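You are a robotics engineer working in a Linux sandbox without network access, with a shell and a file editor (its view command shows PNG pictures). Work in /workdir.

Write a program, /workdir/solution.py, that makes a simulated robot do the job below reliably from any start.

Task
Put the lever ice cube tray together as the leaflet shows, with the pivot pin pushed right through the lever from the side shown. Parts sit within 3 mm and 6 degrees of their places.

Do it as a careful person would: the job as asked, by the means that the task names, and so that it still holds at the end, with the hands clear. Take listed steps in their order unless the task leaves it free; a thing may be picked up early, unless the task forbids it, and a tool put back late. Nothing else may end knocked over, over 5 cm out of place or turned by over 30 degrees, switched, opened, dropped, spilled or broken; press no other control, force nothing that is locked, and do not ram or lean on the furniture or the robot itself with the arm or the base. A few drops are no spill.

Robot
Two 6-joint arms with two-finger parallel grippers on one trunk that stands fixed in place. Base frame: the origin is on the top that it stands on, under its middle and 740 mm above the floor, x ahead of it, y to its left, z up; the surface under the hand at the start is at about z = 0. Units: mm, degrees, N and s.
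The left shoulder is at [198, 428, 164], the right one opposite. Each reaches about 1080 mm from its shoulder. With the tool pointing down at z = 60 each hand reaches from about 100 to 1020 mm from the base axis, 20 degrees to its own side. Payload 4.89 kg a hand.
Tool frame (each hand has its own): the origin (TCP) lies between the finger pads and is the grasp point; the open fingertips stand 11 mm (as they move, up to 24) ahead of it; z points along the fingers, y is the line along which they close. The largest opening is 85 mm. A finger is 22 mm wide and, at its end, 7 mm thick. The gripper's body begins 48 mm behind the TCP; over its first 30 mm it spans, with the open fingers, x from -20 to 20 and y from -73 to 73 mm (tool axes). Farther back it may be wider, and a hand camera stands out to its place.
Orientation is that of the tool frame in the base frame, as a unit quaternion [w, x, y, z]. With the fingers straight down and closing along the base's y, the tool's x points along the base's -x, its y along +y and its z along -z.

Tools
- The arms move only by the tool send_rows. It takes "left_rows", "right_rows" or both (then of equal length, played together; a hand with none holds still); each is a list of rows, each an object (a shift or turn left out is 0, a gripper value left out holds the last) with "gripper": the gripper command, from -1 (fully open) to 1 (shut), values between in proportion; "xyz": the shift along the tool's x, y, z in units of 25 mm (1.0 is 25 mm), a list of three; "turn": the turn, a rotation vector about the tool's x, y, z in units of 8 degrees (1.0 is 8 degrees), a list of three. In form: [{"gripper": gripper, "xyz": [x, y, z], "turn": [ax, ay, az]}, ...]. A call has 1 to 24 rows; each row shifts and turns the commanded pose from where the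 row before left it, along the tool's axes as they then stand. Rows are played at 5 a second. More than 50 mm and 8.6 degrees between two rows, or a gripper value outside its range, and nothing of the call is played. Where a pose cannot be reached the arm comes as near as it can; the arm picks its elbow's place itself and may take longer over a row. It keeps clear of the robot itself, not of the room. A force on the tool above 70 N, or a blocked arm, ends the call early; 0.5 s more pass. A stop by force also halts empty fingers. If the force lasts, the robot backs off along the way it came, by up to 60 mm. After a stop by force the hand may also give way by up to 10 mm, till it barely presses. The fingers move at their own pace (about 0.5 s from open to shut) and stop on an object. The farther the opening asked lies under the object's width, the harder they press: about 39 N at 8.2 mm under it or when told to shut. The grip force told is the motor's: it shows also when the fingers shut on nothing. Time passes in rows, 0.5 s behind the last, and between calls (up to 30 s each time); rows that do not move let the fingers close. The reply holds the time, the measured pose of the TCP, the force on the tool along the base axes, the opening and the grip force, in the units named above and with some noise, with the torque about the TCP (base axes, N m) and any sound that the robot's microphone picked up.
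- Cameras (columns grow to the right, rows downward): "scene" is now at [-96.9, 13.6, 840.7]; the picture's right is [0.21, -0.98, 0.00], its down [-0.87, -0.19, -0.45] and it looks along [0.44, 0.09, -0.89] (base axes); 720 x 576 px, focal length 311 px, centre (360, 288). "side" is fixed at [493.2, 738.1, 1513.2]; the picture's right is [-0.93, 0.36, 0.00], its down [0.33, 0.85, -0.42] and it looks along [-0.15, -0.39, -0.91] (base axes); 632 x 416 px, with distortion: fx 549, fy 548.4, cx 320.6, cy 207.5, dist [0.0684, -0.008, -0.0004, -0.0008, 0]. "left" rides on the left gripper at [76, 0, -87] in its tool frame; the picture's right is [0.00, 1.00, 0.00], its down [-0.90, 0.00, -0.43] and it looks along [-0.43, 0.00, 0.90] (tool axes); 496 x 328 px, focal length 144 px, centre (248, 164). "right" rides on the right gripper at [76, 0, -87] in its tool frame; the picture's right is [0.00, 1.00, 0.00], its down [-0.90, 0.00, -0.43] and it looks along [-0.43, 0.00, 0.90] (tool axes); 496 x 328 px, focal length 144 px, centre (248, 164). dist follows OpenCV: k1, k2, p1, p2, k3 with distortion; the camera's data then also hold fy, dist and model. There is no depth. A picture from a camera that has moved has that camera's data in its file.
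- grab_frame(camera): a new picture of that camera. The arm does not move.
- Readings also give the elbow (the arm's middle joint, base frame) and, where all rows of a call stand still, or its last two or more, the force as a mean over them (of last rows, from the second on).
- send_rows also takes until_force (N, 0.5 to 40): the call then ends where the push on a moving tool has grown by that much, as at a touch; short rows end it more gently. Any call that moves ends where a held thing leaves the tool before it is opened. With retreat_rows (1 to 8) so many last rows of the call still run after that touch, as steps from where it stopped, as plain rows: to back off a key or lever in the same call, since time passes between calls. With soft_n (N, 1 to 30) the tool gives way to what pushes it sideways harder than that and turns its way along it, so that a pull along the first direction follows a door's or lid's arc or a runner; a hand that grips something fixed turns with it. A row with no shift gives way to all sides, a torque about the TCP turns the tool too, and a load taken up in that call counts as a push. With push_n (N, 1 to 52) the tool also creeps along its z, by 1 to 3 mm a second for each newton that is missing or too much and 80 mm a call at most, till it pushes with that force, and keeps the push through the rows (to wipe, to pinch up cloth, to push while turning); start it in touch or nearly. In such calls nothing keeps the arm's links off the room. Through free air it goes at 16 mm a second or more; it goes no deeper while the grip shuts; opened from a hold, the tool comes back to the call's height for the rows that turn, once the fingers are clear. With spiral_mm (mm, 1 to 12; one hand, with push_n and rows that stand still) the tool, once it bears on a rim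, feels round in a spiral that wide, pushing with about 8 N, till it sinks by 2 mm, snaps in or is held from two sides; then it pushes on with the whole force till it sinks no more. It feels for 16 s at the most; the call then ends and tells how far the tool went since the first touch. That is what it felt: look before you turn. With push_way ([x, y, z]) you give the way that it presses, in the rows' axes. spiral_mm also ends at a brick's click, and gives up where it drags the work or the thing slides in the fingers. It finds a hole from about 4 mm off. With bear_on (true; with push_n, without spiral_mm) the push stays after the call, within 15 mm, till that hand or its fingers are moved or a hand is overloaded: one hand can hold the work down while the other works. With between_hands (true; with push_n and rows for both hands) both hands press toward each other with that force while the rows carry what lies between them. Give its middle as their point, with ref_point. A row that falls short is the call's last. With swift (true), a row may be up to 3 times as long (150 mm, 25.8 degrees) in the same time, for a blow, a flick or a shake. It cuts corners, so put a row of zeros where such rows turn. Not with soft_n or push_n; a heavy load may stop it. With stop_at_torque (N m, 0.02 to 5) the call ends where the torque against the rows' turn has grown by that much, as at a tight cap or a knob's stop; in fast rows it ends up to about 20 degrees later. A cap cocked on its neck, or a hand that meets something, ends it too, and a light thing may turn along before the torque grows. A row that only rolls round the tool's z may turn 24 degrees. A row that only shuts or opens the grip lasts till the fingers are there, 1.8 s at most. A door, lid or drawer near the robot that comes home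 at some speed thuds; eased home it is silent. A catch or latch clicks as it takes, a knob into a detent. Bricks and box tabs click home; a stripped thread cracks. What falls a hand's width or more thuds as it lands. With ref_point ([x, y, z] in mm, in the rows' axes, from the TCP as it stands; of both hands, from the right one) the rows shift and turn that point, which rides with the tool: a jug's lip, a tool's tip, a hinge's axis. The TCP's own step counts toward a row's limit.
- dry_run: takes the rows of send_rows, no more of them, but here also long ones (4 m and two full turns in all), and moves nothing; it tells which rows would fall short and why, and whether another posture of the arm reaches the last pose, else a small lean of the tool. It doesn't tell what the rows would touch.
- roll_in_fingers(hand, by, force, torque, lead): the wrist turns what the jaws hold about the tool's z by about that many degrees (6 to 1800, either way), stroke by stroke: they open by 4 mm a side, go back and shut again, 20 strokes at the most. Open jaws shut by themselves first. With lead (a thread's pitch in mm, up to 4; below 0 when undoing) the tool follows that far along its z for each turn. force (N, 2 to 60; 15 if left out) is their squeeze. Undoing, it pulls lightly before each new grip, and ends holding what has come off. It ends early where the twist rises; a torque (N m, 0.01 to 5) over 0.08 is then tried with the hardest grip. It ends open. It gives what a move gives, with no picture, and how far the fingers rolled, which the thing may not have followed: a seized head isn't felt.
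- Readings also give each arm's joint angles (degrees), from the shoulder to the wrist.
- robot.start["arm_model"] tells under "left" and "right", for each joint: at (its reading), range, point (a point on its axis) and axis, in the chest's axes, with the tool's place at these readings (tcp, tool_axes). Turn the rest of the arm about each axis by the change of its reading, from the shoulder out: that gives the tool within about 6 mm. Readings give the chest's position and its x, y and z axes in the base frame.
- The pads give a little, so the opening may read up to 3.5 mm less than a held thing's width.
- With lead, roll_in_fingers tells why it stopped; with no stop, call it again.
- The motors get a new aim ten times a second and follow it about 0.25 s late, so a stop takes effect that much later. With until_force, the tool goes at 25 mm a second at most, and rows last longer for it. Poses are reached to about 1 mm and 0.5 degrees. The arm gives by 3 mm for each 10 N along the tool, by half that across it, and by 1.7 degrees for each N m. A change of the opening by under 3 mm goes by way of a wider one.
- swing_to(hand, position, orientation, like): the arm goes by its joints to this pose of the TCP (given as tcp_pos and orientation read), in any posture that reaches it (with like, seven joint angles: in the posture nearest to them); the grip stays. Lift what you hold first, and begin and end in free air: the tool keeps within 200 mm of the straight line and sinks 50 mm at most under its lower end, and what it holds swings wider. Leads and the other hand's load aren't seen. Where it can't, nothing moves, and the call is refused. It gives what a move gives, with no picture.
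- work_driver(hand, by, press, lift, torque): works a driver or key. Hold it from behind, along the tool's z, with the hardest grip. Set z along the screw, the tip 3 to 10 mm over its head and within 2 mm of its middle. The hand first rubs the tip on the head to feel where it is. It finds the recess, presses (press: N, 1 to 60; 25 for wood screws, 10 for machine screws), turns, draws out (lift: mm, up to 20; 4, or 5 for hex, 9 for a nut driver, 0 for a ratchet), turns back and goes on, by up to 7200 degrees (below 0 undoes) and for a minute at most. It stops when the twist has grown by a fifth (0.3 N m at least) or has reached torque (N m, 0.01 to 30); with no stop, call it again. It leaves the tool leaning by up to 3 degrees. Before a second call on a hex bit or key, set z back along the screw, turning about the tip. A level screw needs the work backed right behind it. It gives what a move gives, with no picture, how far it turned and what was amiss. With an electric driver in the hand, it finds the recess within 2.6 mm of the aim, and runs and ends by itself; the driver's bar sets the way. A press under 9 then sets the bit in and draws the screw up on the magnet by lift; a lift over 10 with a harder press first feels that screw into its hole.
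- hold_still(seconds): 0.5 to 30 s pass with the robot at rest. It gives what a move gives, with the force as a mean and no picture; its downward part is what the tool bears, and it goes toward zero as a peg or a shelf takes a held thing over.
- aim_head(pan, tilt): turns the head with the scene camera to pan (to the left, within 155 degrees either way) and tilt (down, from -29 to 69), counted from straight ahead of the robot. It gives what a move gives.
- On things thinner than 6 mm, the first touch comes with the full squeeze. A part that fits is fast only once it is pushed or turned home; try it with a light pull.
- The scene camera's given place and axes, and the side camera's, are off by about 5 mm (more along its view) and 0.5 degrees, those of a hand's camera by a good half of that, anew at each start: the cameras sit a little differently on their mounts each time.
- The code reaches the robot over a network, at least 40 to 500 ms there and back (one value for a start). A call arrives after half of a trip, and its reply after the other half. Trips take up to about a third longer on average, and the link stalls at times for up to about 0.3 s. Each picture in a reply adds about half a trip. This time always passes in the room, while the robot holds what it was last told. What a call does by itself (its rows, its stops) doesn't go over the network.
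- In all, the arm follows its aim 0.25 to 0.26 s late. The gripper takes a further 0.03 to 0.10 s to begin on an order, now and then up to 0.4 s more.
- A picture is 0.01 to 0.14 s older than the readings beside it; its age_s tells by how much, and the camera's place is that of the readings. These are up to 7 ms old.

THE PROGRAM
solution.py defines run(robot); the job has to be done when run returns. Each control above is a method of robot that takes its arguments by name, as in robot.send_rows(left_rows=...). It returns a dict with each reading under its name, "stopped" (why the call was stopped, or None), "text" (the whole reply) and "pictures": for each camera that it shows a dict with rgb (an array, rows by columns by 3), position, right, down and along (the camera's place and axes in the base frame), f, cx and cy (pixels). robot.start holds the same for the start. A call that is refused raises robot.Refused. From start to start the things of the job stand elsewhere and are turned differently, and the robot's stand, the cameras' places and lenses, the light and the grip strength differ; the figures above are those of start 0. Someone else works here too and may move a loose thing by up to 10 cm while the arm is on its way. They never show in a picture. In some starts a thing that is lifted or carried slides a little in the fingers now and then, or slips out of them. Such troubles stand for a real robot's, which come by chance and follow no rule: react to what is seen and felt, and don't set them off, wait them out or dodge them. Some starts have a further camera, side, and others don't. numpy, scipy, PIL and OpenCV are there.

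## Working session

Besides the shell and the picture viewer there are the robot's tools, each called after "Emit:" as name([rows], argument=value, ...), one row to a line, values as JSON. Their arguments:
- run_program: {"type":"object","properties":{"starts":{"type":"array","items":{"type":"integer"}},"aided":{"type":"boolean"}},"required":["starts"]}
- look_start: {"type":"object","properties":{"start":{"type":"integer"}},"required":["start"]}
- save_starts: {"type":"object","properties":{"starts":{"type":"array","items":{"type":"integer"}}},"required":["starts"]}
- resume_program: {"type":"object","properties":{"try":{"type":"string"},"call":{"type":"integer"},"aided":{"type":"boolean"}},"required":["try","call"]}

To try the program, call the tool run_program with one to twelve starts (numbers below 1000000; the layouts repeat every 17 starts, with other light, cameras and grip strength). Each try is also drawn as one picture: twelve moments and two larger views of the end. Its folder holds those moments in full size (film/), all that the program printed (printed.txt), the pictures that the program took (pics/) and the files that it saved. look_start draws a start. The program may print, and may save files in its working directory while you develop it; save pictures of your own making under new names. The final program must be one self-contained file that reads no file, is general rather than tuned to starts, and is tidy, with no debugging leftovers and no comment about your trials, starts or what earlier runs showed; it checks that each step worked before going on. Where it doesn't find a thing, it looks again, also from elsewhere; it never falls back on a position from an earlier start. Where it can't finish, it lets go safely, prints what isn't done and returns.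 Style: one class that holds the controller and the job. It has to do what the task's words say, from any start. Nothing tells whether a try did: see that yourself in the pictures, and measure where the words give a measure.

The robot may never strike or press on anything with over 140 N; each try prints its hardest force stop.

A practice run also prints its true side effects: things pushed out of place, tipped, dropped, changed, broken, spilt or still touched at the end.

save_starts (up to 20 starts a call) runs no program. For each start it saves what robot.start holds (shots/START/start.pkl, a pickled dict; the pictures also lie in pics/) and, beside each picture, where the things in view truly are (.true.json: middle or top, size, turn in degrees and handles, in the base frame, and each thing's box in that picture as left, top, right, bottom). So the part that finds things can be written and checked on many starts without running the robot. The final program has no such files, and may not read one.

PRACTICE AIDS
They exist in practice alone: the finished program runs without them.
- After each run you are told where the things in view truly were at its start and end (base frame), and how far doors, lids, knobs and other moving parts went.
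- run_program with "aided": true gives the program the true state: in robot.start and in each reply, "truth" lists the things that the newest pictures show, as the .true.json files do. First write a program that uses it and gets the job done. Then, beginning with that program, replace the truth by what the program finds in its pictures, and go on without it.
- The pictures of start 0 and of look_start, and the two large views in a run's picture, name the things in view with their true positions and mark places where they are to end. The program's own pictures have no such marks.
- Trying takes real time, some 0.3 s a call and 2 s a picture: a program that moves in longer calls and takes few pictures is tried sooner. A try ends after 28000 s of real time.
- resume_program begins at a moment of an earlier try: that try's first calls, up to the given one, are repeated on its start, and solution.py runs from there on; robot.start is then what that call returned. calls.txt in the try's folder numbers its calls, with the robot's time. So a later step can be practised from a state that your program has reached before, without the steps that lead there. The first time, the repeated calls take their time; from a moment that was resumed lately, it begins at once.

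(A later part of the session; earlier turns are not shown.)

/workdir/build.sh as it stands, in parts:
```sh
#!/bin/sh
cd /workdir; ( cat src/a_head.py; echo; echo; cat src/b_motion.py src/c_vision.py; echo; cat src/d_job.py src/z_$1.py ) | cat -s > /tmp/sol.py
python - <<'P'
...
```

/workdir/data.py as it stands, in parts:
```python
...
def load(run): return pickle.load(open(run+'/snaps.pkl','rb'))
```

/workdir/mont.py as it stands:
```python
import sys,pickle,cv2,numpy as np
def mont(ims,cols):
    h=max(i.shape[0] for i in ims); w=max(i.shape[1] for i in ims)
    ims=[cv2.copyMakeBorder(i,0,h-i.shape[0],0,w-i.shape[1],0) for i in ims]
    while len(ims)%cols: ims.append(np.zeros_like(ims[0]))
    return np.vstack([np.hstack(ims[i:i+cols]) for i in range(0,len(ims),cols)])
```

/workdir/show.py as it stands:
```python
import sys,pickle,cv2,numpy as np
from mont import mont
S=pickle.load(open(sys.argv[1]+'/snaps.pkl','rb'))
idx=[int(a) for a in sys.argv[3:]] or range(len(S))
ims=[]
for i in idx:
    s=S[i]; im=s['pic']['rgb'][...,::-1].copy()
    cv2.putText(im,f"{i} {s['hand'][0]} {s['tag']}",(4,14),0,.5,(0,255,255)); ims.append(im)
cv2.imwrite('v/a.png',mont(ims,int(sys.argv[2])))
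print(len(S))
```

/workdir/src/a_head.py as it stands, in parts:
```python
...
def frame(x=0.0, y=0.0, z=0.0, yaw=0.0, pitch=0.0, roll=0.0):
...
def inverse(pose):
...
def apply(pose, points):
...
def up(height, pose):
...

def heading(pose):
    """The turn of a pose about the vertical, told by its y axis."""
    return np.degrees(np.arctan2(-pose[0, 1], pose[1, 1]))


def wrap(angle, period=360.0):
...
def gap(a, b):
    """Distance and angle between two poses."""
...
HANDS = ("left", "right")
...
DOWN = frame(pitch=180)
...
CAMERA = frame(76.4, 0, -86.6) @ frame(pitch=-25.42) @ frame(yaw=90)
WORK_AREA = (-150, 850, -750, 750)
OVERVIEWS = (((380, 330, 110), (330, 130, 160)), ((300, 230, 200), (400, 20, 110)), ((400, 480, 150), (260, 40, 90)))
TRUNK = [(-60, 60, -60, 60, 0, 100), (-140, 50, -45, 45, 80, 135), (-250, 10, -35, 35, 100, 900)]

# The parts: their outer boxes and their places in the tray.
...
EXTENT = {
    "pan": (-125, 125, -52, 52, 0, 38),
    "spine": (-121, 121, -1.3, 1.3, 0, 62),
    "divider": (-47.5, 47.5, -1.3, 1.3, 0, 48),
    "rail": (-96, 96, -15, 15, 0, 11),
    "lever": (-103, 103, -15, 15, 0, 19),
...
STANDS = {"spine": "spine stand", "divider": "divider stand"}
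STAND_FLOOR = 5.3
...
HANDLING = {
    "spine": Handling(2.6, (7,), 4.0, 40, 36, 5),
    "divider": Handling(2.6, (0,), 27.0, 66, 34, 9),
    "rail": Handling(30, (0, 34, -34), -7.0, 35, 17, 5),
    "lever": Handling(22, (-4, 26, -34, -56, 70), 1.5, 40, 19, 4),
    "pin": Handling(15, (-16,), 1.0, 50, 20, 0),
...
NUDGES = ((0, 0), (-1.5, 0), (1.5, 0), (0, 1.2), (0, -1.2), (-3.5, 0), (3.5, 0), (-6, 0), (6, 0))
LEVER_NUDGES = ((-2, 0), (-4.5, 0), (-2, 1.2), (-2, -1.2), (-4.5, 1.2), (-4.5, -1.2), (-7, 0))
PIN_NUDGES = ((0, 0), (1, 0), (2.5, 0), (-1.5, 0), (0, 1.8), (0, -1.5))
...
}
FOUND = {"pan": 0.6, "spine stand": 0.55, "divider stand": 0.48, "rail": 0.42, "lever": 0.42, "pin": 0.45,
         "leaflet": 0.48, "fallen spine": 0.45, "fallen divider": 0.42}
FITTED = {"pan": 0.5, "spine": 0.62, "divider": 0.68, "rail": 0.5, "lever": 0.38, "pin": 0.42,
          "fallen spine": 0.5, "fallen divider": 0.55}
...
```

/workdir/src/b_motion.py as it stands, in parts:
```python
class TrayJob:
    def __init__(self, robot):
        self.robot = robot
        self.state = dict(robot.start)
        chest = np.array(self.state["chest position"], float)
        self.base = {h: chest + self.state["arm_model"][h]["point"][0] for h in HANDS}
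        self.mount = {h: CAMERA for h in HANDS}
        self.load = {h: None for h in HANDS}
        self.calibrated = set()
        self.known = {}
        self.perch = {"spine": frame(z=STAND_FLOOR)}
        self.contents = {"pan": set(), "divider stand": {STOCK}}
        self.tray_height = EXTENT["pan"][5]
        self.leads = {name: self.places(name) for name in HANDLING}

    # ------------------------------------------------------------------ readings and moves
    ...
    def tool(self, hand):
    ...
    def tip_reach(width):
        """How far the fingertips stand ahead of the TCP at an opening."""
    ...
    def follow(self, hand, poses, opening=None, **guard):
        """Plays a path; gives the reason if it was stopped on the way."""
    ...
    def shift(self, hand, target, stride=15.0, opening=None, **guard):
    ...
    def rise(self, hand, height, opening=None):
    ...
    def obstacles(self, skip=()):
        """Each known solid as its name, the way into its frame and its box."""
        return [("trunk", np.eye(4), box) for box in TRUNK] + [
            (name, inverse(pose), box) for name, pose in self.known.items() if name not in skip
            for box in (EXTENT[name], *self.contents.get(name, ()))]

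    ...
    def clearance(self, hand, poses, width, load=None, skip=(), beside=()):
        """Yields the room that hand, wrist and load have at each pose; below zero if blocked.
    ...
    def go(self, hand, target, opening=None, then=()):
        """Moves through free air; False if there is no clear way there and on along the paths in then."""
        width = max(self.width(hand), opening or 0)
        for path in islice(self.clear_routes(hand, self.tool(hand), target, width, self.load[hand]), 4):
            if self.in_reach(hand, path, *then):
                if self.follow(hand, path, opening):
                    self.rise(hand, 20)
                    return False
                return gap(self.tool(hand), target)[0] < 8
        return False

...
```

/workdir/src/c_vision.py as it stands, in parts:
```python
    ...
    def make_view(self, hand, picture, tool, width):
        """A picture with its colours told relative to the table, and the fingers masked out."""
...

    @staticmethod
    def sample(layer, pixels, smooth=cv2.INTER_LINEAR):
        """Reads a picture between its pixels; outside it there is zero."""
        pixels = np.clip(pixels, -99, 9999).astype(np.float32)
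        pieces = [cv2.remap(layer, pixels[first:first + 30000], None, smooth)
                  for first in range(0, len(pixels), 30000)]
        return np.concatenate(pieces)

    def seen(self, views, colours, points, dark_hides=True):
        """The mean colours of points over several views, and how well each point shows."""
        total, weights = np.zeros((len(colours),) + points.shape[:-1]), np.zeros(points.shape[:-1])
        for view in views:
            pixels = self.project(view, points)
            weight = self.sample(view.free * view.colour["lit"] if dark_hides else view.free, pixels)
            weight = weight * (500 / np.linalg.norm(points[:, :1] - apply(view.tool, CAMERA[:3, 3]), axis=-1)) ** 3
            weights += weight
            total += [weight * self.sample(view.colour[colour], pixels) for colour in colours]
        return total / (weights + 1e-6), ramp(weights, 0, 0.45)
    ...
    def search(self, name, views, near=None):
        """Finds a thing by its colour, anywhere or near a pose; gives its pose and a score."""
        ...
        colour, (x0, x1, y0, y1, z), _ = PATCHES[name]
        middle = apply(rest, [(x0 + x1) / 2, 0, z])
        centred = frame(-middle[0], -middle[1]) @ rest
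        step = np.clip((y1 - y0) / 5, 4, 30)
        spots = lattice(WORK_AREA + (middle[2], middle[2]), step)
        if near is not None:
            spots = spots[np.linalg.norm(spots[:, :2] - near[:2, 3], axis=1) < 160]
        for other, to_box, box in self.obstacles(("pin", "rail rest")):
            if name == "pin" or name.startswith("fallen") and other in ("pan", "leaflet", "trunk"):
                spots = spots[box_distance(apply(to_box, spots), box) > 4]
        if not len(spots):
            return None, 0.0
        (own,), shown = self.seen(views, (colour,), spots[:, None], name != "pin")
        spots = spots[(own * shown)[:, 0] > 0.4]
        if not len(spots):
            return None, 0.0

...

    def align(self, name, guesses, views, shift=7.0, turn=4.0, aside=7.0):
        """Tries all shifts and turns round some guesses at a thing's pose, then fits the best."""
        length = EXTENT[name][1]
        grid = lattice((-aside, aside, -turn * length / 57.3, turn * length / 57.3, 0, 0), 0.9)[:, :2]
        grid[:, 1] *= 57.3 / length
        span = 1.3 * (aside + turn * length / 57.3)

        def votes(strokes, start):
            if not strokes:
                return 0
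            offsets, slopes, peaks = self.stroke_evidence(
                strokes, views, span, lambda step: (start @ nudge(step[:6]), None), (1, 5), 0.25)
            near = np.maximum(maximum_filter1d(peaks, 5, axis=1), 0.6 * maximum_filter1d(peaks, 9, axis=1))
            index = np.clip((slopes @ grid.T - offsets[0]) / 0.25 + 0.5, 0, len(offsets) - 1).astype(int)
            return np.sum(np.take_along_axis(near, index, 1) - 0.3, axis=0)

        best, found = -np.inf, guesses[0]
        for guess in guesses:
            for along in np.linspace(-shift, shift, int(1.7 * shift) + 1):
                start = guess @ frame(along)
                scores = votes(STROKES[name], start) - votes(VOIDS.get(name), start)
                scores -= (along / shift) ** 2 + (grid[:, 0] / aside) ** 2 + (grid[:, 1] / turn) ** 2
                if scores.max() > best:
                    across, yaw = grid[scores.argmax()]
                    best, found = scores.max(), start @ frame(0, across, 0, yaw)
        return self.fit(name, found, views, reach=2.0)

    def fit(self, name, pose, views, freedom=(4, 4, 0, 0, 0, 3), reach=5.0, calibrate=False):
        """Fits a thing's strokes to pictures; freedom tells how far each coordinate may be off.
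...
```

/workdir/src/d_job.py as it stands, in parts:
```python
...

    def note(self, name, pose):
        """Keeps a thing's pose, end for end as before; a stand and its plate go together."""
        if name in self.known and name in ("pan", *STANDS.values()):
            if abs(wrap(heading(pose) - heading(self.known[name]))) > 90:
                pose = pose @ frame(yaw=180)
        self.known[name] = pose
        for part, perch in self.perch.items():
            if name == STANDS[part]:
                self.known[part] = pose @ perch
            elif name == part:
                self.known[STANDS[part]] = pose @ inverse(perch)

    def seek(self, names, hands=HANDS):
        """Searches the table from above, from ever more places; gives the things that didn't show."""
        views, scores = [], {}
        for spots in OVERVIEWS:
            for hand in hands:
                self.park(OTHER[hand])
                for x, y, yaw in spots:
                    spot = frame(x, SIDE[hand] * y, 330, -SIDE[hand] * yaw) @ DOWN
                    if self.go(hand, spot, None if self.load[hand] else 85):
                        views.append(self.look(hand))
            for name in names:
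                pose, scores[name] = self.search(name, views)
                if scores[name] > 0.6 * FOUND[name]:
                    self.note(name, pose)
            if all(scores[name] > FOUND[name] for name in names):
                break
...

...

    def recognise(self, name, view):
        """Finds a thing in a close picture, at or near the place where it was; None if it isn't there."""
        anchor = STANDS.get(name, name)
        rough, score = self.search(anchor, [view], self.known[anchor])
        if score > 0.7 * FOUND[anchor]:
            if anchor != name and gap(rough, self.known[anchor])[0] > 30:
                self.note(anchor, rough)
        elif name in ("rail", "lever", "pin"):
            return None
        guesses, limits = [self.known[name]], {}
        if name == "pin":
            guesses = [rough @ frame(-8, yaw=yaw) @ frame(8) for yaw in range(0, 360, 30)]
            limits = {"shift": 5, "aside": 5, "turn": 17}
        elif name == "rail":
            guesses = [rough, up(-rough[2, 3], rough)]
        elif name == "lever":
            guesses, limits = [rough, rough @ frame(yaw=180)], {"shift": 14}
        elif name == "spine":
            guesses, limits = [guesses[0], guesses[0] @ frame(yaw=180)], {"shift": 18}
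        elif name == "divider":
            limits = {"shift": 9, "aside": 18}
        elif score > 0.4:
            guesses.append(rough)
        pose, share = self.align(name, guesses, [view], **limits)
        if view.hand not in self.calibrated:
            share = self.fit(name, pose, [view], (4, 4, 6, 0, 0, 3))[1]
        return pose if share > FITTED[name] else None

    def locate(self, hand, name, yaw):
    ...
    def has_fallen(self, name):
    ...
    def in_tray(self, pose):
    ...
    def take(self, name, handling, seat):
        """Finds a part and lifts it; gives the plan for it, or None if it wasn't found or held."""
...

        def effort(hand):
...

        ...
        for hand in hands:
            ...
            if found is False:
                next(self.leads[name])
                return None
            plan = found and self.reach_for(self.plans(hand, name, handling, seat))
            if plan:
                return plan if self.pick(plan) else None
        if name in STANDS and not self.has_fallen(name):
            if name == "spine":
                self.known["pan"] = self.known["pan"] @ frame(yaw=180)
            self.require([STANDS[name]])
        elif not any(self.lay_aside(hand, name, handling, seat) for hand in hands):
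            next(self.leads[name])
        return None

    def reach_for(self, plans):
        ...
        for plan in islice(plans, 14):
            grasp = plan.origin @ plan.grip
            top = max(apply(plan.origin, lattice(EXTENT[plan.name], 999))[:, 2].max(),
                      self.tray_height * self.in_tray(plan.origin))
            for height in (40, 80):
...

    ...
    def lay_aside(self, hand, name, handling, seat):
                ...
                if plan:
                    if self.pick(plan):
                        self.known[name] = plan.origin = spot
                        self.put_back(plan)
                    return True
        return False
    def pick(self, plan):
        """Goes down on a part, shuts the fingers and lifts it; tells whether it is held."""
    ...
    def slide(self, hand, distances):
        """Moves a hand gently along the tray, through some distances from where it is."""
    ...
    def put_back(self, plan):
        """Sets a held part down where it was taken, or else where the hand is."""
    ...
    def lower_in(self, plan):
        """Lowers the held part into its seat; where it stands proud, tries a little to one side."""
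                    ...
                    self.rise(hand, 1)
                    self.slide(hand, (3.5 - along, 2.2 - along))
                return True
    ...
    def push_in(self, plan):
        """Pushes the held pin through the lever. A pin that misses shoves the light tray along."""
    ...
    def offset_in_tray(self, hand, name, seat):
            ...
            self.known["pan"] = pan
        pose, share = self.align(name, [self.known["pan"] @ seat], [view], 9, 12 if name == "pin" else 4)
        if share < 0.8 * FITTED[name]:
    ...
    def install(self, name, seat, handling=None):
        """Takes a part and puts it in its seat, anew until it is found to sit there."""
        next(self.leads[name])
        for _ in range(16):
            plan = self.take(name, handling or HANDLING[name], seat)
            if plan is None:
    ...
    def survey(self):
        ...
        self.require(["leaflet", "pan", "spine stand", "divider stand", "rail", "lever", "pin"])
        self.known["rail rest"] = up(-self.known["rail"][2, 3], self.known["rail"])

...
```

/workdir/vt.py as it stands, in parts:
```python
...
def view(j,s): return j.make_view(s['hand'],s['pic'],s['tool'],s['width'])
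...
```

View /workdir/v/a.png

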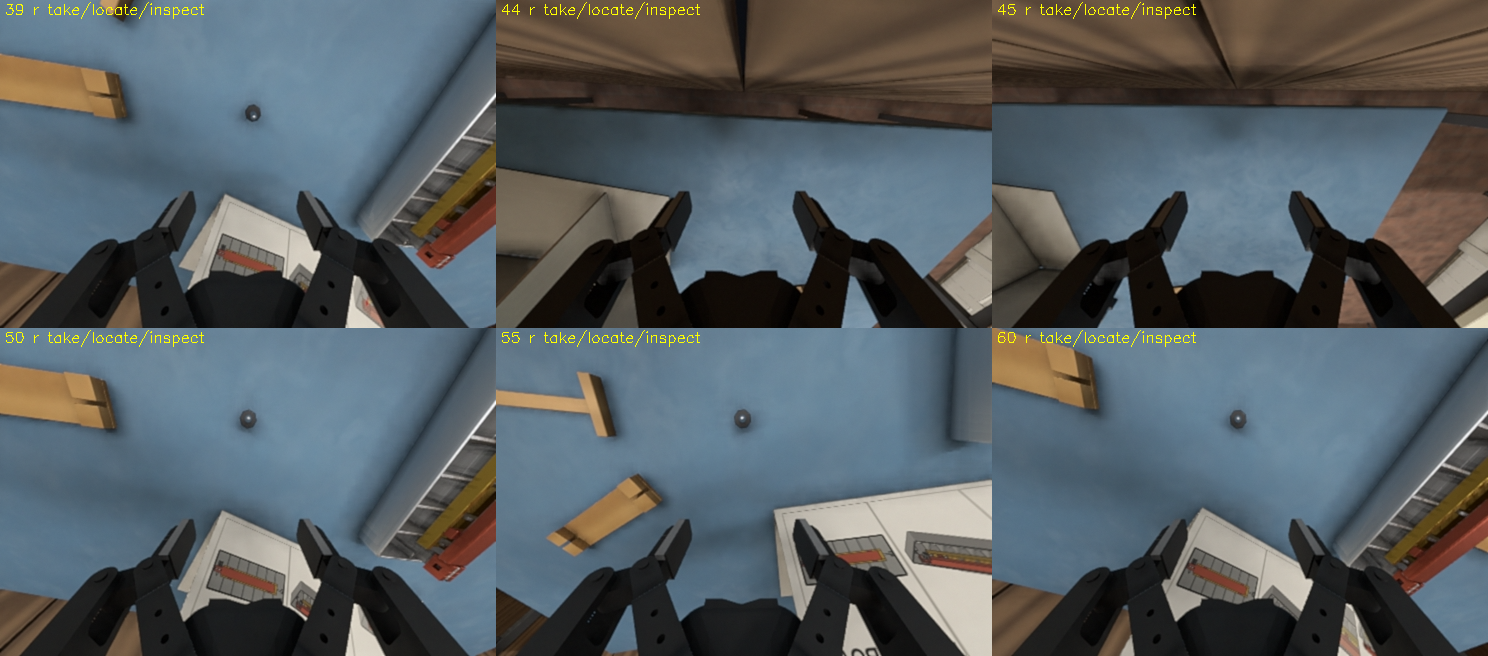

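View /workdir/runs/017_start3/film.png

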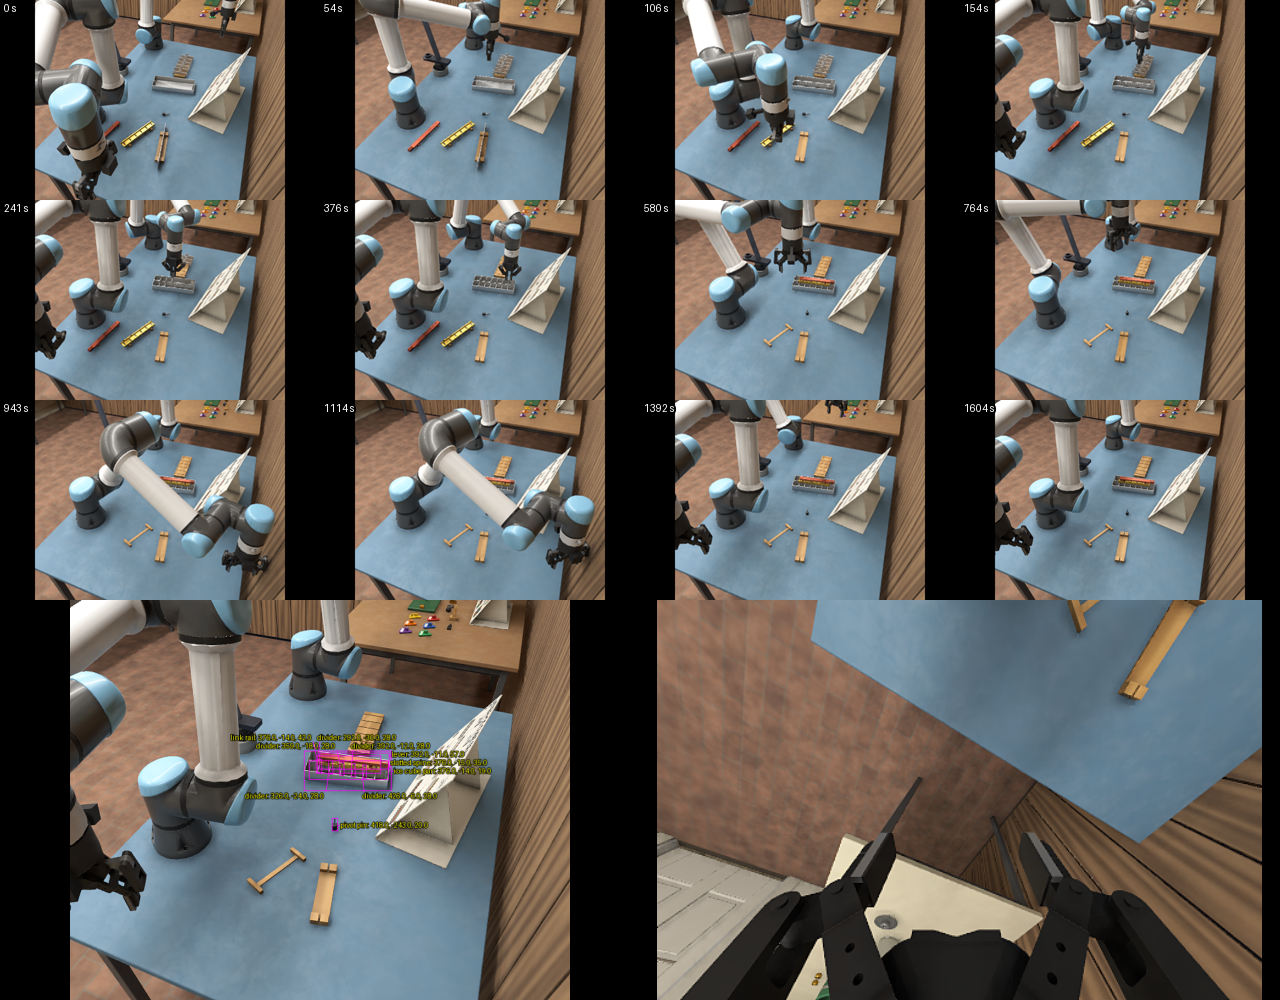

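```bash
cd /workdir && for n in 8 9; do grep -A400 "TESTDROP spine" runs/017_start$n/log.txt | sed '/TESTDROP rail/,$d' | grep -v -E "align pan|touch_down|seated divider True" | cut -c1-210; echo; done; grep -h "align pin.*tilt 90" runs/01[3-7]*/log.txt | awk '{print $4}' | sort | tr '\n' ' '
```

```text
  73    TESTDROP spine [0.3 0.8] [([535.0, -355.0, 6.0], -116.0, 106)]
  73   pick right spine False grip [ 6.7  0.  28.1] x [ 1. -0. -0.] w 26.6
  74    align spine 0.15 err [  6.1 -54.4  14.3] 4.2 tilt 106 #11
  74   locate spine False
  82     fit_outline 0.66 #16
  82    locate_fallen spine True [ 508.1 -341.3   18.3] x [-4.3 -9.   0.4] z [ 8.5 -4.2 -3.1] [([535.0, -355.0, 6.0], -116.0, 106)]
 115    fit cal 0.90 5 err [ 0.4 -0.8  0. ] -0.5 tilt 0
 119     go FAIL left [ 591.6 -349.   126.2] 64
 119     go FAIL left [ 517.9 -363.   125.9] 64
 119     fit_outline 0.73 #24
 119    locate_fallen spine True [ 507.1 -342.4   17.7] x [ 4.4  9.  -0.3] z [ 8.6 -4.3 -2.7] [([535.0, -355.0, 6.0], -116.0, 106)]
 142      fit_outline 0.73 #28
 142     locate_fallen spine True [ 508.1 -341.    18.4] x [-4.4 -9.   0.4] z [ 8.6 -4.3 -2.9] [([535.0, -355.0, 6.0], -116.0, 106)]
 154    pick right spine True grip [108.  -22.9  49.6] x [-0.  -0.6 -0.8] w 17.7
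 167    put_back spine None
 167   lay_aside right spine True [ 540.  -480.     1.3]
 175     fit_outline 0.76 #32
 175    locate_fallen spine True [ 538.4 -479.8    1.3] x [-4.4 -9.   0. ] z [ 9.  -4.4  0. ] [([567.0, -492.0, 1.0], -116.0, 90)]
 187   pick right spine True grip [108.  -20.2  60.8] x [-0.  -0.9 -0.5] w 17.8
 203  lower_in spine True off [-0.6 -0.2  0.4] F [-0.3  1.1 -0.6] w 17.8
 224  seated spine True
 236    align divider 0.92 err [-0.6  0.4  0.3] 0.1 tilt 0 #34
 248    TESTDROP divider [-4.4 -4.1] []
 248   pick left divider False grip [-0.7  0.  51.6] x [ 1. -0. -0.] w 26.9
 250    align divider 0.85 err [  3.7   0.2 -11.7] 0.0 tilt 0 #35
 261   pick left divider True grip [ 1.5 -0.  50.6] x [ 1. -0. -0.] w 2.6
 264      INHAND divider [ 3.9  0.  11.3] tilt 1
 273  lower_in divider True off [-2.1 -1.4 -5.5] F [ 0.3  0.2 -0.3] w 2.6
 285    align divider 0.95 err [-0.1  0.1  0.3] 0.2 tilt 0 #37
 297    TESTDROP divider [-0.1 -0.1] [([407.0, 276.0, 29.0], -110.0, 6), ([400.0, 254.0, 26.0], -110.0, 68)]
 297   pick left divider False grip [ 0.3 -0.  50.9] x [ 1. -0. -0.] w 27.0
 298    align divider 0.38 err [ -8.8 -21.3 -10.7] 0.1 tilt 68 #38
 298   locate divider False
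 300    align divider 0.81 err [-0.4  0.7  0.3] -0.0 tilt 6 #39
 309   pick left divider True grip [-0.7  0.  53.6] x [ 1. -0. -0.] w 2.2
 322  lower_in divider True off [-0.4  1.2 -2.5] F [ 1.3  0.5 -0.1] w 2.2
 335    align divider 0.94 err [-0.1 -0.2  0.3] 0.2 tilt 0 #41
 336    align divider 0.95 err [0.1 0.2 0.3] 0.3 tilt 0 #42
 338    align divider 0.91 err [ 0.1 -0.   0.3] 0.2 tilt 0 #43
 349   pick left divider True grip [-1.4  0.  51.4] x [ 1. -0. -0.] w 2.6
 361  lower_in divider True off [ 0.5  0.4 -4.7] F [-0.7 -0.2 -1. ] w 2.6
 373    align divider 0.90 err [ 0.5 -0.2  0.3] 0.3 tilt 0 #45
 381   pick left divider True grip [ 0.7 -0.  51.2] x [ 1. -0. -0.] w 2.7
 402   approach True [-1.5  0. ]
 408  lower_in divider True off [-1.1 -0.2 -4.8] F [ 0.9 -0.6 -1.4] w 2.7
 424    align divider 0.95 err [ 0.2 -0.1  0.3] 0.1 tilt 0 #48
 433   pick left divider True grip [-0.9  0.  51.3] x [ 1. -0. -0.] w 2.4
 449  lower_in divider True off [-0.9  1.3 -4.8] F [ 0.5 -0.2 -1.9] w 2.4
 467     fit_outline 0.83 #54
 467    locate_fallen divider True [393.9 237.4  18.3] x [ 9.4 -3.4  0. ] z [3.4 9.4 0. ] [([402.0, 260.0, 18.0], -136.0, 90)]
 478   pick left divider True grip [  0.  -20.2  55.6] x [-0.  -0.9 -0.5] w 18.2
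 493  lower_in divider True off [-0.9  0.5  0.5] F [-0.5 -0.8 -0. ] w 18.2
 520    align rail 0.79 err [ 0.2 -0.1  0. ] -0.2 tilt 0 #56

  83    TESTDROP spine [-2.1 -2.4] [([471.0, -217.0, 8.0], -107.0, 108)]
  83   pick right spine False grip [ 7.5  0.  27.9] x [-1.  0. -0.] w 26.7
  85    align spine 0.22 err [ -5.7 -42.7  14.3] -166.6 tilt 108 #11
  85   locate spine False
  94     fit_outline 0.77 #16
  94    locate_fallen spine True [ 444.  -207.2   20.9] x [-2.9 -9.5  0.6] z [ 8.9 -3.  -3.5] [([471.0, -217.0, 8.0], -107.0, 108)]
 128    fit cal 0.94 5 err [-0.8  0.4  0. ] -0.1 tilt 0
 137     fit_outline 0.68 #26
 137    locate_fallen spine True [ 443.4 -208.6   21.3] x [-2.9 -9.6  0.5] z [ 8.9 -2.9 -3.5] [([471.0, -217.0, 8.0], -107.0, 108)]
 161      fit_outline 0.75 #30
 161     locate_fallen spine True [ 443.1 -208.2   21.1] x [-2.9 -9.5  0.5] z [ 8.9 -2.9 -3.4] [([471.0, -217.0, 8.0], -107.0, 108)]
 174    pick right spine True grip [108.  -21.1  50.4] x [-0.  -0.6 -0.8] w 17.9
 184    put_back spine None
 184   lay_aside right spine True [ 480.  -300.     1.3]
 192     fit_outline 0.77 #34
 192    locate_fallen spine True [ 482.5 -300.4    1.3] x [-3.  -9.5  0. ] z [ 9.5 -3.   0. ] [([513.0, -308.0, 1.0], -107.0, 90)]
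 203   pick right spine True grip [108.  -23.7  54.7] x [ 0.  -0.7 -0.7] w 17.7
 203      go FAIL right [112.2 143.4 157.6] 161
 222  lower_in spine True off [-2.1 -0.3 -0.4] F [-0.3  0.4 -0.1] w 17.7
 242  seated spine True
 255    align divider 0.97 err [ 0.5 -0.6  0.3] -0.3 tilt 0 #36
 264   pick left divider True grip [ 0.4 -0.  49.7] x [ 1. -0. -0.] w 2.4
 275  lower_in divider True off [ 0.3  0.7 -6.3] F [ 0.  -0.3 -0.8] w 2.4
 286    align divider 0.94 err [-0.  -0.4  0.3] -0.4 tilt 0 #38
 295   pick left divider True grip [-1.8  0.  49.6] x [ 1. -0. -0.] w 2.4
 308  lower_in divider True off [ 0.2 -0.2 -6.6] F [-0.3 -0.3 -1.3] w 2.4
 322    align divider 0.95 err [ 0.4 -0.7  0.3] -0.3 tilt 0 #40
 330   pick left divider True grip [-0.5  0.  51.7] x [ 1. -0. -0.] w 2.5
 342  lower_in divider True off [ 0.1  1.6 -4.3] F [ 0.1 -0.  -0.6] w 2.5
 355    align divider 0.97 err [-0.1 -0.8  0.3] -0.3 tilt 0 #42
 364   pick left divider True grip [ 0.9 -0.  51.3] x [ 1. -0. -0.] w 2.5
 376  lower_in divider True off [ 0.2 -0.5 -4.8] F [ 0.6 -1.2 -1.4] w 2.5
 388    align divider 0.90 err [ 0.5 -0.5  0.3] -0.1 tilt 0 #44
 402    TESTDROP divider [-1.1  0.4] [([433.0, 448.0, 29.0], -113.0, 6), ([425.0, 426.0, 26.0], -113.0, 68)]
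 402   pick left divider False grip [ 0.7 -0.  51.3] x [ 1. -0. -0.] w 26.7
 403    align divider 0.44 err [ -8.3 -23.  -10.7] 2.3 tilt 68 #45
 403   locate divider False
 405    align divider 0.82 err [-0.7  0.6  0.3] -0.3 tilt 6 #46
 417   pick left divider True grip [ 0.  -0.  53.8] x [ 1. -0. -0.] w 2.6
 431  lower_in divider True off [-0.3  0.5 -2.3] F [ 0.3  0.1 -1.1] w 2.6
 450     fit_outline 0.84 #52
 450    locate_fallen divider True [415.5 406.4  18.3] x [ 9.2 -3.9  0. ] z [3.9 9.2 0. ] [([425.0, 429.0, 18.0], -96.0, 90)]
 462   pick left divider True grip [  0.  -23.4  49.6] x [-0.   0.7  0.7] w 18.1
 467      INHAND divider [ 2.3  0.  -1.9] tilt 44
 477  lower_in divider True off [ 0.9  0.8 -1.4] F [ 1.5  1.7 -0.9] w 18.1
 500    align rail 0.81 err [ 0.5 -0.6  0. ] 0.3 tilt 0 #54

0.37 0.49 0.55 0.65 0.67 0.67 0.68 0.68 0.69 0.69 0.70 0.72 0.73 0.74 0.74 0.74 0.75 0.75 0.75 0.75 0.75 0.75 0.75 0.76 0.77 0.77 0.77 0.78 0.78 0.79 0.79 0.81 0.84 0.86 0.87 
```

```bash
cd /workdir && python - <<'P'
def sub(path, *pairs):
    s=open(path).read()
    for a,b in pairs:
        assert s.count(a)==1,(path,a,s.count(a))
        s=s.replace(a,b)
    open(path,'w').write(s)
sub('src/a_head.py',
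 ("WORK_AREA = (-150, 850, -750, 750)","WORK_AREA = (-150, 720, -700, 700)"),
 ("TRUNK = [(-60, 60, -60, 60, 0, 100), (-140, 50, -45, 45, 80, 135), (-250, 10, -35, 35, 100, 900)]",
  "TRUNK = [(-60, 60, -60, 60, 0, 100), (-140, 50, -45, 45, 80, 135), (-250, 10, -35, 35, 100, 900)]\nBACK_WALL = (740, 2000, -2000, 2000, -900, 2000)"),
 ("LEVER_NUDGES = ((-2, 0), (-4.5, 0), (-2, 1.2), (-2, -1.2), (-4.5, 1.2), (-4.5, -1.2), (-7, 0))",
  "LEVER_NUDGES = ((-2, -0.4), (-4.5, -0.4), (-2, 0.8), (-2, -1.4), (-4.5, 0.8), (-4.5, -1.4), (-7, -0.4))"),
 ('"lever": 0.38, "pin": 0.42,','"lever": 0.38, "pin": 0.5,'),
)
sub('src/b_motion.py',
 ('return [("trunk", np.eye(4), box) for box in TRUNK] + [','return [("room", np.eye(4), box) for box in (*TRUNK, BACK_WALL)] + ['),
 ("        self.tray_height = EXTENT[\"pan\"][5]\n","        self.tray_height = EXTENT[\"pan\"][5]\n        self.knocks = 0\n"),
 ("""                if self.follow(hand, path, opening):
                    self.rise(hand, 20)
                    return False
                return gap(self.tool(hand), target)[0] < 8
""","""                stopped = self.follow(hand, path, opening)
                if stopped:
                    self.rise(hand, 20)
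                    self.knocks += "left the tool" not in stopped
                    if self.knocks > 2:
                        raise RuntimeError(f"the {hand} arm meets something that it hasn't seen")
                return not stopped and gap(self.tool(hand), target)[0] < 8
"""),
)
sub('src/c_vision.py',('("pan", "leaflet", "trunk")','("pan", "leaflet", "room")'))
sub('src/d_job.py',
 ("""                self.known[STANDS[part]] = pose @ inverse(perch)
""","""                self.known[STANDS[part]] = at_height(0, pose @ inverse(perch))
"""),
 ("""            guesses = [rough, up(-rough[2, 3], rough)]
""","""            guesses = [rough, at_height(0, rough)]
"""),
 ("""        pose, share = self.align(name, guesses, [view], **limits)
        if view.hand not in self.calibrated:
            share = self.fit(name, pose, [view], (4, 4, 6, 0, 0, 3))[1]
        return pose if share > FITTED[name] else None
""","""        if name in STANDS:
            guesses = [at_height(z, guess) for z in (STAND_FLOOR, EXTENT[anchor][5]) for guess in guesses]
        pose, share = self.align(name, guesses, [view], **limits)
        if view.hand not in self.calibrated:
            share = self.fit(name, pose, [view], (4, 4, 6, 0, 0, 3))[1]
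        if name == "pin" and share <= FITTED[name]:
            self.tip_over(view.hand, apply(rough, [-8, 0, 28]))
        return pose if share > FITTED[name] else None

    def tip_over(self, hand, place):
        \"\"\"Sweeps the fingertips through a place, to lay down a pin that stands on its knob.\"\"\"
        for turn in (0, 180, 90, 270):
            tips = frame(*place, heading(self.tool(hand)) + turn) @ DOWN @ frame(z=-self.tip_reach(0))
            start, end = tips @ frame(y=-30), tips @ frame(y=15)
            if next(self.clearance(hand, [end], 0)) > 8 and self.go(hand, start, 0, [[end]]):
                self.shift(hand, end, 4, until_force=5)
                self.rise(hand, 60)
                return
"""),
 ('self.known["rail rest"] = up(-self.known["rail"][2, 3], self.known["rail"])','self.known["rail rest"] = at_height(0, self.known["rail"])'),
 ("self.slide(hand, (3.5 - along, 2.2 - along))","self.slide(hand, (3.5 - along, 1.5 - along))"),
 ("""                    if self.pick(plan):
                        self.known[name] = plan.origin = spot
                        self.put_back(plan)
""","""                    if self.pick(plan):
                        plan.origin = spot
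                        self.put_back(plan)
"""),
 ("""        grasp = plan.origin @ plan.grip
        if any(self.go(hand, up(height, grasp))""","""        grasp = plan.origin @ plan.grip
        self.known[plan.name] = plan.origin
        if any(self.go(hand, up(height, grasp))"""),
 ("""        next(self.leads[name])
        for _ in range(16):
            plan = self.take(name, handling or HANDLING[name], seat)
            if plan is None:
                continue
            if self.push_in(plan) if name == "pin" else self.lower_in(plan):
""","""        next(self.leads[name])
        home, retries = self.known[name], 0
        for _ in range(16):
            plan = self.take(name, handling or HANDLING[name], seat)
            if plan is None:
                continue
            retries = retries + 1 if self.in_tray(plan.origin) else 0
            if retries:
                plan.origin = home
            elif not self.has_fallen(name):
                home = plan.origin
            if retries < 2 and (self.push_in(plan) if name == "pin" else self.lower_in(plan)):
"""),
 ('''"""Takes a part and puts it in its seat, anew until it is found to sit there."""''',
  '''"""Takes a part and puts it in its seat, anew until it is found to sit there.

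        A part that sits badly twice goes back to where it came from, to be measured again.
        """'''),
)
sub('src/a_head.py',("def heading(pose):","def at_height(height, pose):\n    return up(height - pose[2, 3], pose)\n\n\ndef heading(pose):"))
P
./build.sh debug
cat > t_raised.py <<'P'
import pickle,glob,numpy as np,cv2,time,sys
from solution import *
np.set_printoptions(precision=1,suppress=True,linewidth=200)
NAMES={'slotted spine':'spine'}
res={}
for run in sorted(glob.glob('runs/01[5-7]_*')):
    S=pickle.load(open(f'{run}/snaps.pkl','rb'))
    j=TrayJob.__new__(TrayJob); j.mount={h:CAMERA for h in HANDS}; j.tray_height=38; j.calibrated=set(HANDS); j.perch={}; j.contents={}
    for i,s in enumerate(S):
        if s['tag']!='take/locate/inspect' : continue
        j.known=dict(s['known']); j.mount[s['hand']]=s['mount']
        cam=apply(s['tool'],CAMERA[:3,3])
        c=[n for n in ('spine','divider') if n in j.known and np.linalg.norm(j.known[n][:2,3]-cam[:2])<60]
        if not c: continue
        n=c[0]
        T=[t for t in s['truth'] if NAMES.get(t['name'],t['name'])==n and np.linalg.norm(t['centre'][:2]-j.known[n][:2,3])<15 and t['tilt']<8]
        if not T or T[0]['foot_top_z'][0]<4.5 or np.linalg.norm(T[0]['centre'][:2]-j.known['pan'][:2,3])<100: continue
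        v=j.make_view(s['hand'],s['pic'],s['tool'],s['width'])
        p=j.recognise(n,v); z=T[0]['foot_top_z'][0]
        k=(n,z>10,None if p is None else p[2,3]>10); res[k]=res.get(k,0)+1
        if k[1]!=k[2] or k[1]: print(run,i,k,None if p is None else (p[:2,3]-T[0]['centre'][:2]))
print(res)
P
time python t_raised.py
```

```text
1430 solution.py
runs/017_start0 19 ('divider', True, np.False_) [ 0.7 -0.1]
runs/017_start0 20 ('divider', True, np.True_) [0.1 0.4]
runs/017_start0 21 ('divider', True, np.True_) [-0.5  0.2]
runs/017_start0 23 ('divider', False, None) None
runs/017_start0 24 ('divider', False, None) None
runs/017_start0 25 ('divider', False, None) None
runs/017_start0 46 ('divider', True, np.True_) [-0.8 -0. ]
runs/017_start2 11 ('spine', True, np.True_) [0.2 0.4]
runs/017_start3 26 ('divider', True, np.True_) [ 0.5 -0. ]
runs/017_start5 23 ('divider', True, np.True_) [ 0.1 -0.6]
runs/017_start5 28 ('divider', True, np.True_) [0.  0.1]
runs/017_start6 11 ('spine', True, np.True_) [-0. -0.]
runs/017_start6 21 ('divider', True, np.True_) [-0.2 -0.1]
runs/017_start6 22 ('divider', True, np.True_) [0.5 0.1]
runs/017_start6 23 ('divider', True, np.True_) [ 0.2 -0.3]
runs/017_start6 24 ('divider', True, np.False_) [-1.5 -1.2]
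runs/017_start7 11 ('spine', True, np.True_) [-0.4 -0.1]
runs/017_start8 35 ('divider', True, np.False_) [ 3.6 -1. ]
{('spine', False, np.False_): 29, ('divider', False, np.False_): 162, ('divider', True, np.False_): 3, ('divider', True, np.True_): 9, ('divider', False, None): 3, ('spine', True, np.True_): 3}
real	1m7.234s
user	1m4.026s
sys	0m0.526s
```

```bash
cd /workdir && sed -n '/TESTDROP divider/,/ 344 /p' runs/017_start0/log.txt | grep -v -E "align pan|touch_down" | cut -c1-180; python show.py runs/017_start0 3 19 21 23 24 25 26
```

```text
 164    TESTDROP divider [ 4.2 -0.1] []
 164   pick left divider False grip [ 0.2 -0.  50.8] x [ 1. -0. -0.] w 26.8
 165    align divider 0.85 err [  0.6  -0.4 -11.7] 0.1 tilt 0 #19
 178    TESTDROP divider [-7.7 -3. ] []
 178   pick left divider False grip [-0.2  0.  50.6] x [ 1. -0. -0.] w 27.0
 179    align divider 0.89 err [  4.2   0.3 -11.7] 0.3 tilt 0 #20
 191    TESTDROP divider [-6.5 -2. ] []
 191   pick left divider False grip [-0.2  0.  51.6] x [ 1. -0. -0.] w 26.7
 192    align divider 0.92 err [  3.3   0.4 -11.7] -0.1 tilt 0 #21
 201   pick left divider True grip [ 1.3 -0.  50.5] x [ 1. -0. -0.] w 2.5
 204      INHAND divider [ 4.   0.4 11.7] tilt 0
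 213  lower_in divider True off [-0.6  0.9 -5.4] F [-0.8  0.4 -1.5] w 2.5
 221  seated divider True
 224    align divider 0.43 err [-1.3  0.4  0.3] -5.4 tilt 0 #23
 224   locate divider False
 226    align divider 0.41 err [ 0.8 -0.   0.3] -5.2 tilt 0 #24
 226   locate divider False
 228    align divider 0.41 err [ 5.3 -0.3  0.3] -5.3 tilt 0 #25
 228   locate divider False
 230    align divider 0.42 err [10.3 -0.3  0.3] -5.5 tilt 0 #26
 230   locate divider False
 231    align divider 0.46 err [15.9 -1.   0.3] -6.1 tilt 0 #27
 231   locate divider False
 233      go FAIL left [600.4 425.4  78.7] -5
 237      go FAIL left [640.  514.9  78.7] 90
 237      go FAIL left [697.4 438.5  78.7] -0
 237      go FAIL left [582.6 438.5  78.7] 180
 237      go FAIL left [640.  362.1  78.7] -90
 237      go FAIL left [640.  514.9 128.7] 90
 237      go FAIL left [697.4 438.5 128.7] -0
 237      go FAIL left [582.6 438.5 128.7] 180
 237      go FAIL left [640.  362.1 128.7] -90
 237      go FAIL left [700.  516.8 128.7] 90
 237      go FAIL left [757.4 440.4 128.7] -0
 237      go FAIL left [642.6 440.4 128.7] 180
 237      go FAIL left [700.  364.  128.7] -90
 245     go FAIL left [640.1 469.5 198.6] 90
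 245     fit_outline 0.35 #32
 245    locate_fallen divider False [388.6 449.   14. ] x [-3.7  9.3  0. ] z [-9.3 -3.7  0. ] []
 245   locate divider False
 273    search fallen divider 0.52 
 273   seek ['fallen divider']
 280     go FAIL right [478.   63.2  78.1] 176
 280     fit_outline 0.43 #39
 280    locate_fallen divider False [526.3  60.1  14. ] x [ 0.7 10.   0. ] z [-10.    0.7   0. ] []
 280   locate divider False
 317    search divider stand 0.71 
 317   seek ['divider stand']
 328    align divider 0.59 err [  0.8 -42.1   0.3] -0.3 tilt 0 #44
 328   locate divider False
 330    align divider 0.93 err [-0.2  0.6  0.3] -0.2 tilt 0 #45
 344    TESTDROP divider [ 5.3 -3. ] []
72
```

View /workdir/v/a.png

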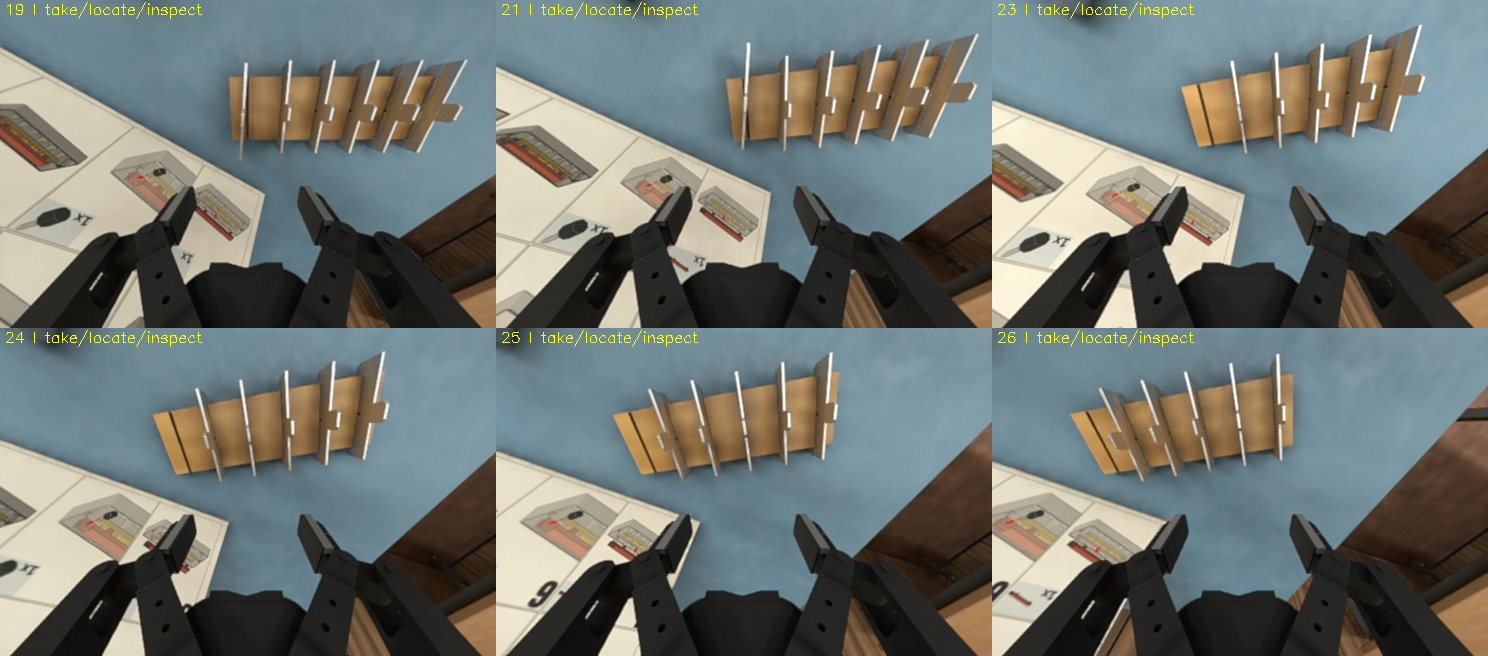

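```bash
cd /workdir && cat > edit.py <<'P'
def sub(path, *pairs):
    s=open(path).read()
    for a,b in pairs:
        assert s.count(a)==1,(path,a,s.count(a))
        s=s.replace(a,b)
    open(path,'w').write(s)
P
python - <<'P'
from edit import sub
s=open('src/d_job.py').read()
old=s[s.index("    def note(self, name, pose):"):s.index("    def seek(")]
new='''    @staticmethod
    def facing(pose, before):
        """The pose of a thing whose ends are alike, end for end as it was before."""
        return pose @ frame(yaw=180) if abs(wrap(heading(pose) - heading(before))) > 90 else pose

    def note(self, name, pose):
        """Keeps a thing's pose; a stand and the plate in its slot go together."""
        if name in self.known and name in ("pan", *STANDS.values()):
            pose = self.facing(pose, self.known[name])
        self.known[name] = pose
        for part, perch in self.perch.items():
            if name == STANDS[part]:
                self.known[part] = pose @ perch
            elif name == part and pose[2, 3] < STAND_FLOOR + 5:
                self.known[STANDS[part]] = pose @ inverse(perch)

'''
old2=s[s.index("    def recognise(self, name, view):"):s.index("        pose, share = self.align(name, guesses, [view], **limits)")]
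new2='''    def recognise(self, name, view):
        """Finds a thing in a close picture, at or near the place where it was; None if it isn't there."""
        anchor = STANDS.get(name, name)
        rough, score = self.search(anchor, [view], self.known[anchor])
        guesses, limits = [self.known[name]], {}
        if score < 0.7 * FOUND[anchor]:
            if name in ("rail", "lever", "pin"):
                return None
        elif name in STANDS:
            if gap(rough, self.known[anchor])[0] > 30:
                self.note(anchor, rough)
            guesses = [self.known[name], self.facing(rough, self.known[anchor]) @ self.perch[name]]
        elif name == "pin":
            guesses = [rough @ frame(-8, yaw=yaw) @ frame(8) for yaw in range(0, 360, 30)]
        elif name == "rail":
            guesses = [rough, at_height(0, rough)]
        else:
            guesses = [rough] + guesses * (name == "pan")
        if name in ("spine", "lever"):
            guesses += [guess @ frame(yaw=180) for guess in guesses]
        if name in STANDS:
            guesses = [at_height(z, guess) for z in (STAND_FLOOR, EXTENT[anchor][5]) for guess in guesses]
'''.replace("guesses, limits = [self.known[name]], {}","guesses = [self.known[name]]")
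sub('src/d_job.py',(old,new),(old2,new2),("self.align(name, guesses, [view], **limits)","self.align(name, guesses, [view], *LEEWAY[name])"),
  ("self.align(name, [self.known[\"pan\"] @ seat], [view], 9, 12 if name == \"pin\" else 4)","self.align(name, [self.known[\"pan\"] @ seat], [view], 9, 7, 12 if name == \"pin\" else 4)"),
)
sub('src/c_vision.py',("def align(self, name, guesses, views, shift=7.0, turn=4.0, aside=7.0):","def align(self, name, guesses, views, shift=7.0, aside=7.0, turn=4.0):"))
sub('src/a_head.py',('FOUND = {','LEEWAY = {"pan": (7, 7, 4), "spine": (18, 7, 4), "divider": (9, 18, 6), "rail": (7, 7, 4), "lever": (14, 7, 4),\n          "pin": (5, 5, 17)}\nFOUND = {'))
P
./build.sh debug; sed -i "s/j.known=dict(s\['known'\]); j.mount\[s\['hand'\]\]=s\['mount'\]/j.known=dict(s['known']); j.mount[s['hand']]=s['mount']; j.perch={n:inverse(j.known[STANDS[n]])@j.known[n] for n in STANDS if n in j.known}/" t_raised.py; time python t_raised.py
```

```text
1433 solution.py
runs/017_start0 19 ('divider', True, np.True_) [-0.4 -0.4]
runs/017_start0 20 ('divider', True, np.True_) [0.1 0.4]
runs/017_start0 21 ('divider', True, np.True_) [-0.5  0.2]
runs/017_start0 46 ('divider', True, np.True_) [-0.8  0. ]
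runs/017_start2 11 ('spine', True, np.True_) [0.2 0.4]
runs/017_start3 26 ('divider', True, np.True_) [ 0.5 -0. ]
runs/017_start5 23 ('divider', True, np.True_) [ 0.1 -0.6]
runs/017_start5 28 ('divider', True, np.True_) [0.  0.1]
runs/017_start6 11 ('spine', True, np.True_) [-0. -0.]
runs/017_start6 21 ('divider', True, np.True_) [-0.2 -0.1]
runs/017_start6 22 ('divider', True, np.True_) [0.5 0.1]
runs/017_start6 23 ('divider', True, np.True_) [ 0.2 -0.3]
runs/017_start6 24 ('divider', True, np.True_) [ 0.2 -0.4]
runs/017_start7 11 ('spine', True, np.True_) [-0.4 -0.1]
runs/017_start8 35 ('divider', True, np.True_) [-0.1  1. ]
{('spine', False, np.False_): 29, ('divider', False, np.False_): 165, ('divider', True, np.True_): 12, ('spine', True, np.True_): 3}
real	1m59.057s
user	1m54.198s
sys	0m0.360s
```

```bash
cd /workdir && python mock.py 3 5 8 11 2>&1 | grep -v assembled
```

```text
5 sim 457 cpu 12 rspi ldiv ldiv ldiv ldiv ldiv ldiv rrai rlev20 rpin {'<gen': 2, 'insp': 2}
8 sim 444 cpu 8 rspi ldiv ldiv ldiv ldiv ldiv ldiv rrai rlev10 rpin {}
3 sim 454 cpu 18 rspi ldiv ldiv ldiv ldiv ldiv ldiv rrai rlev20 rpin {'insp': 1}
```

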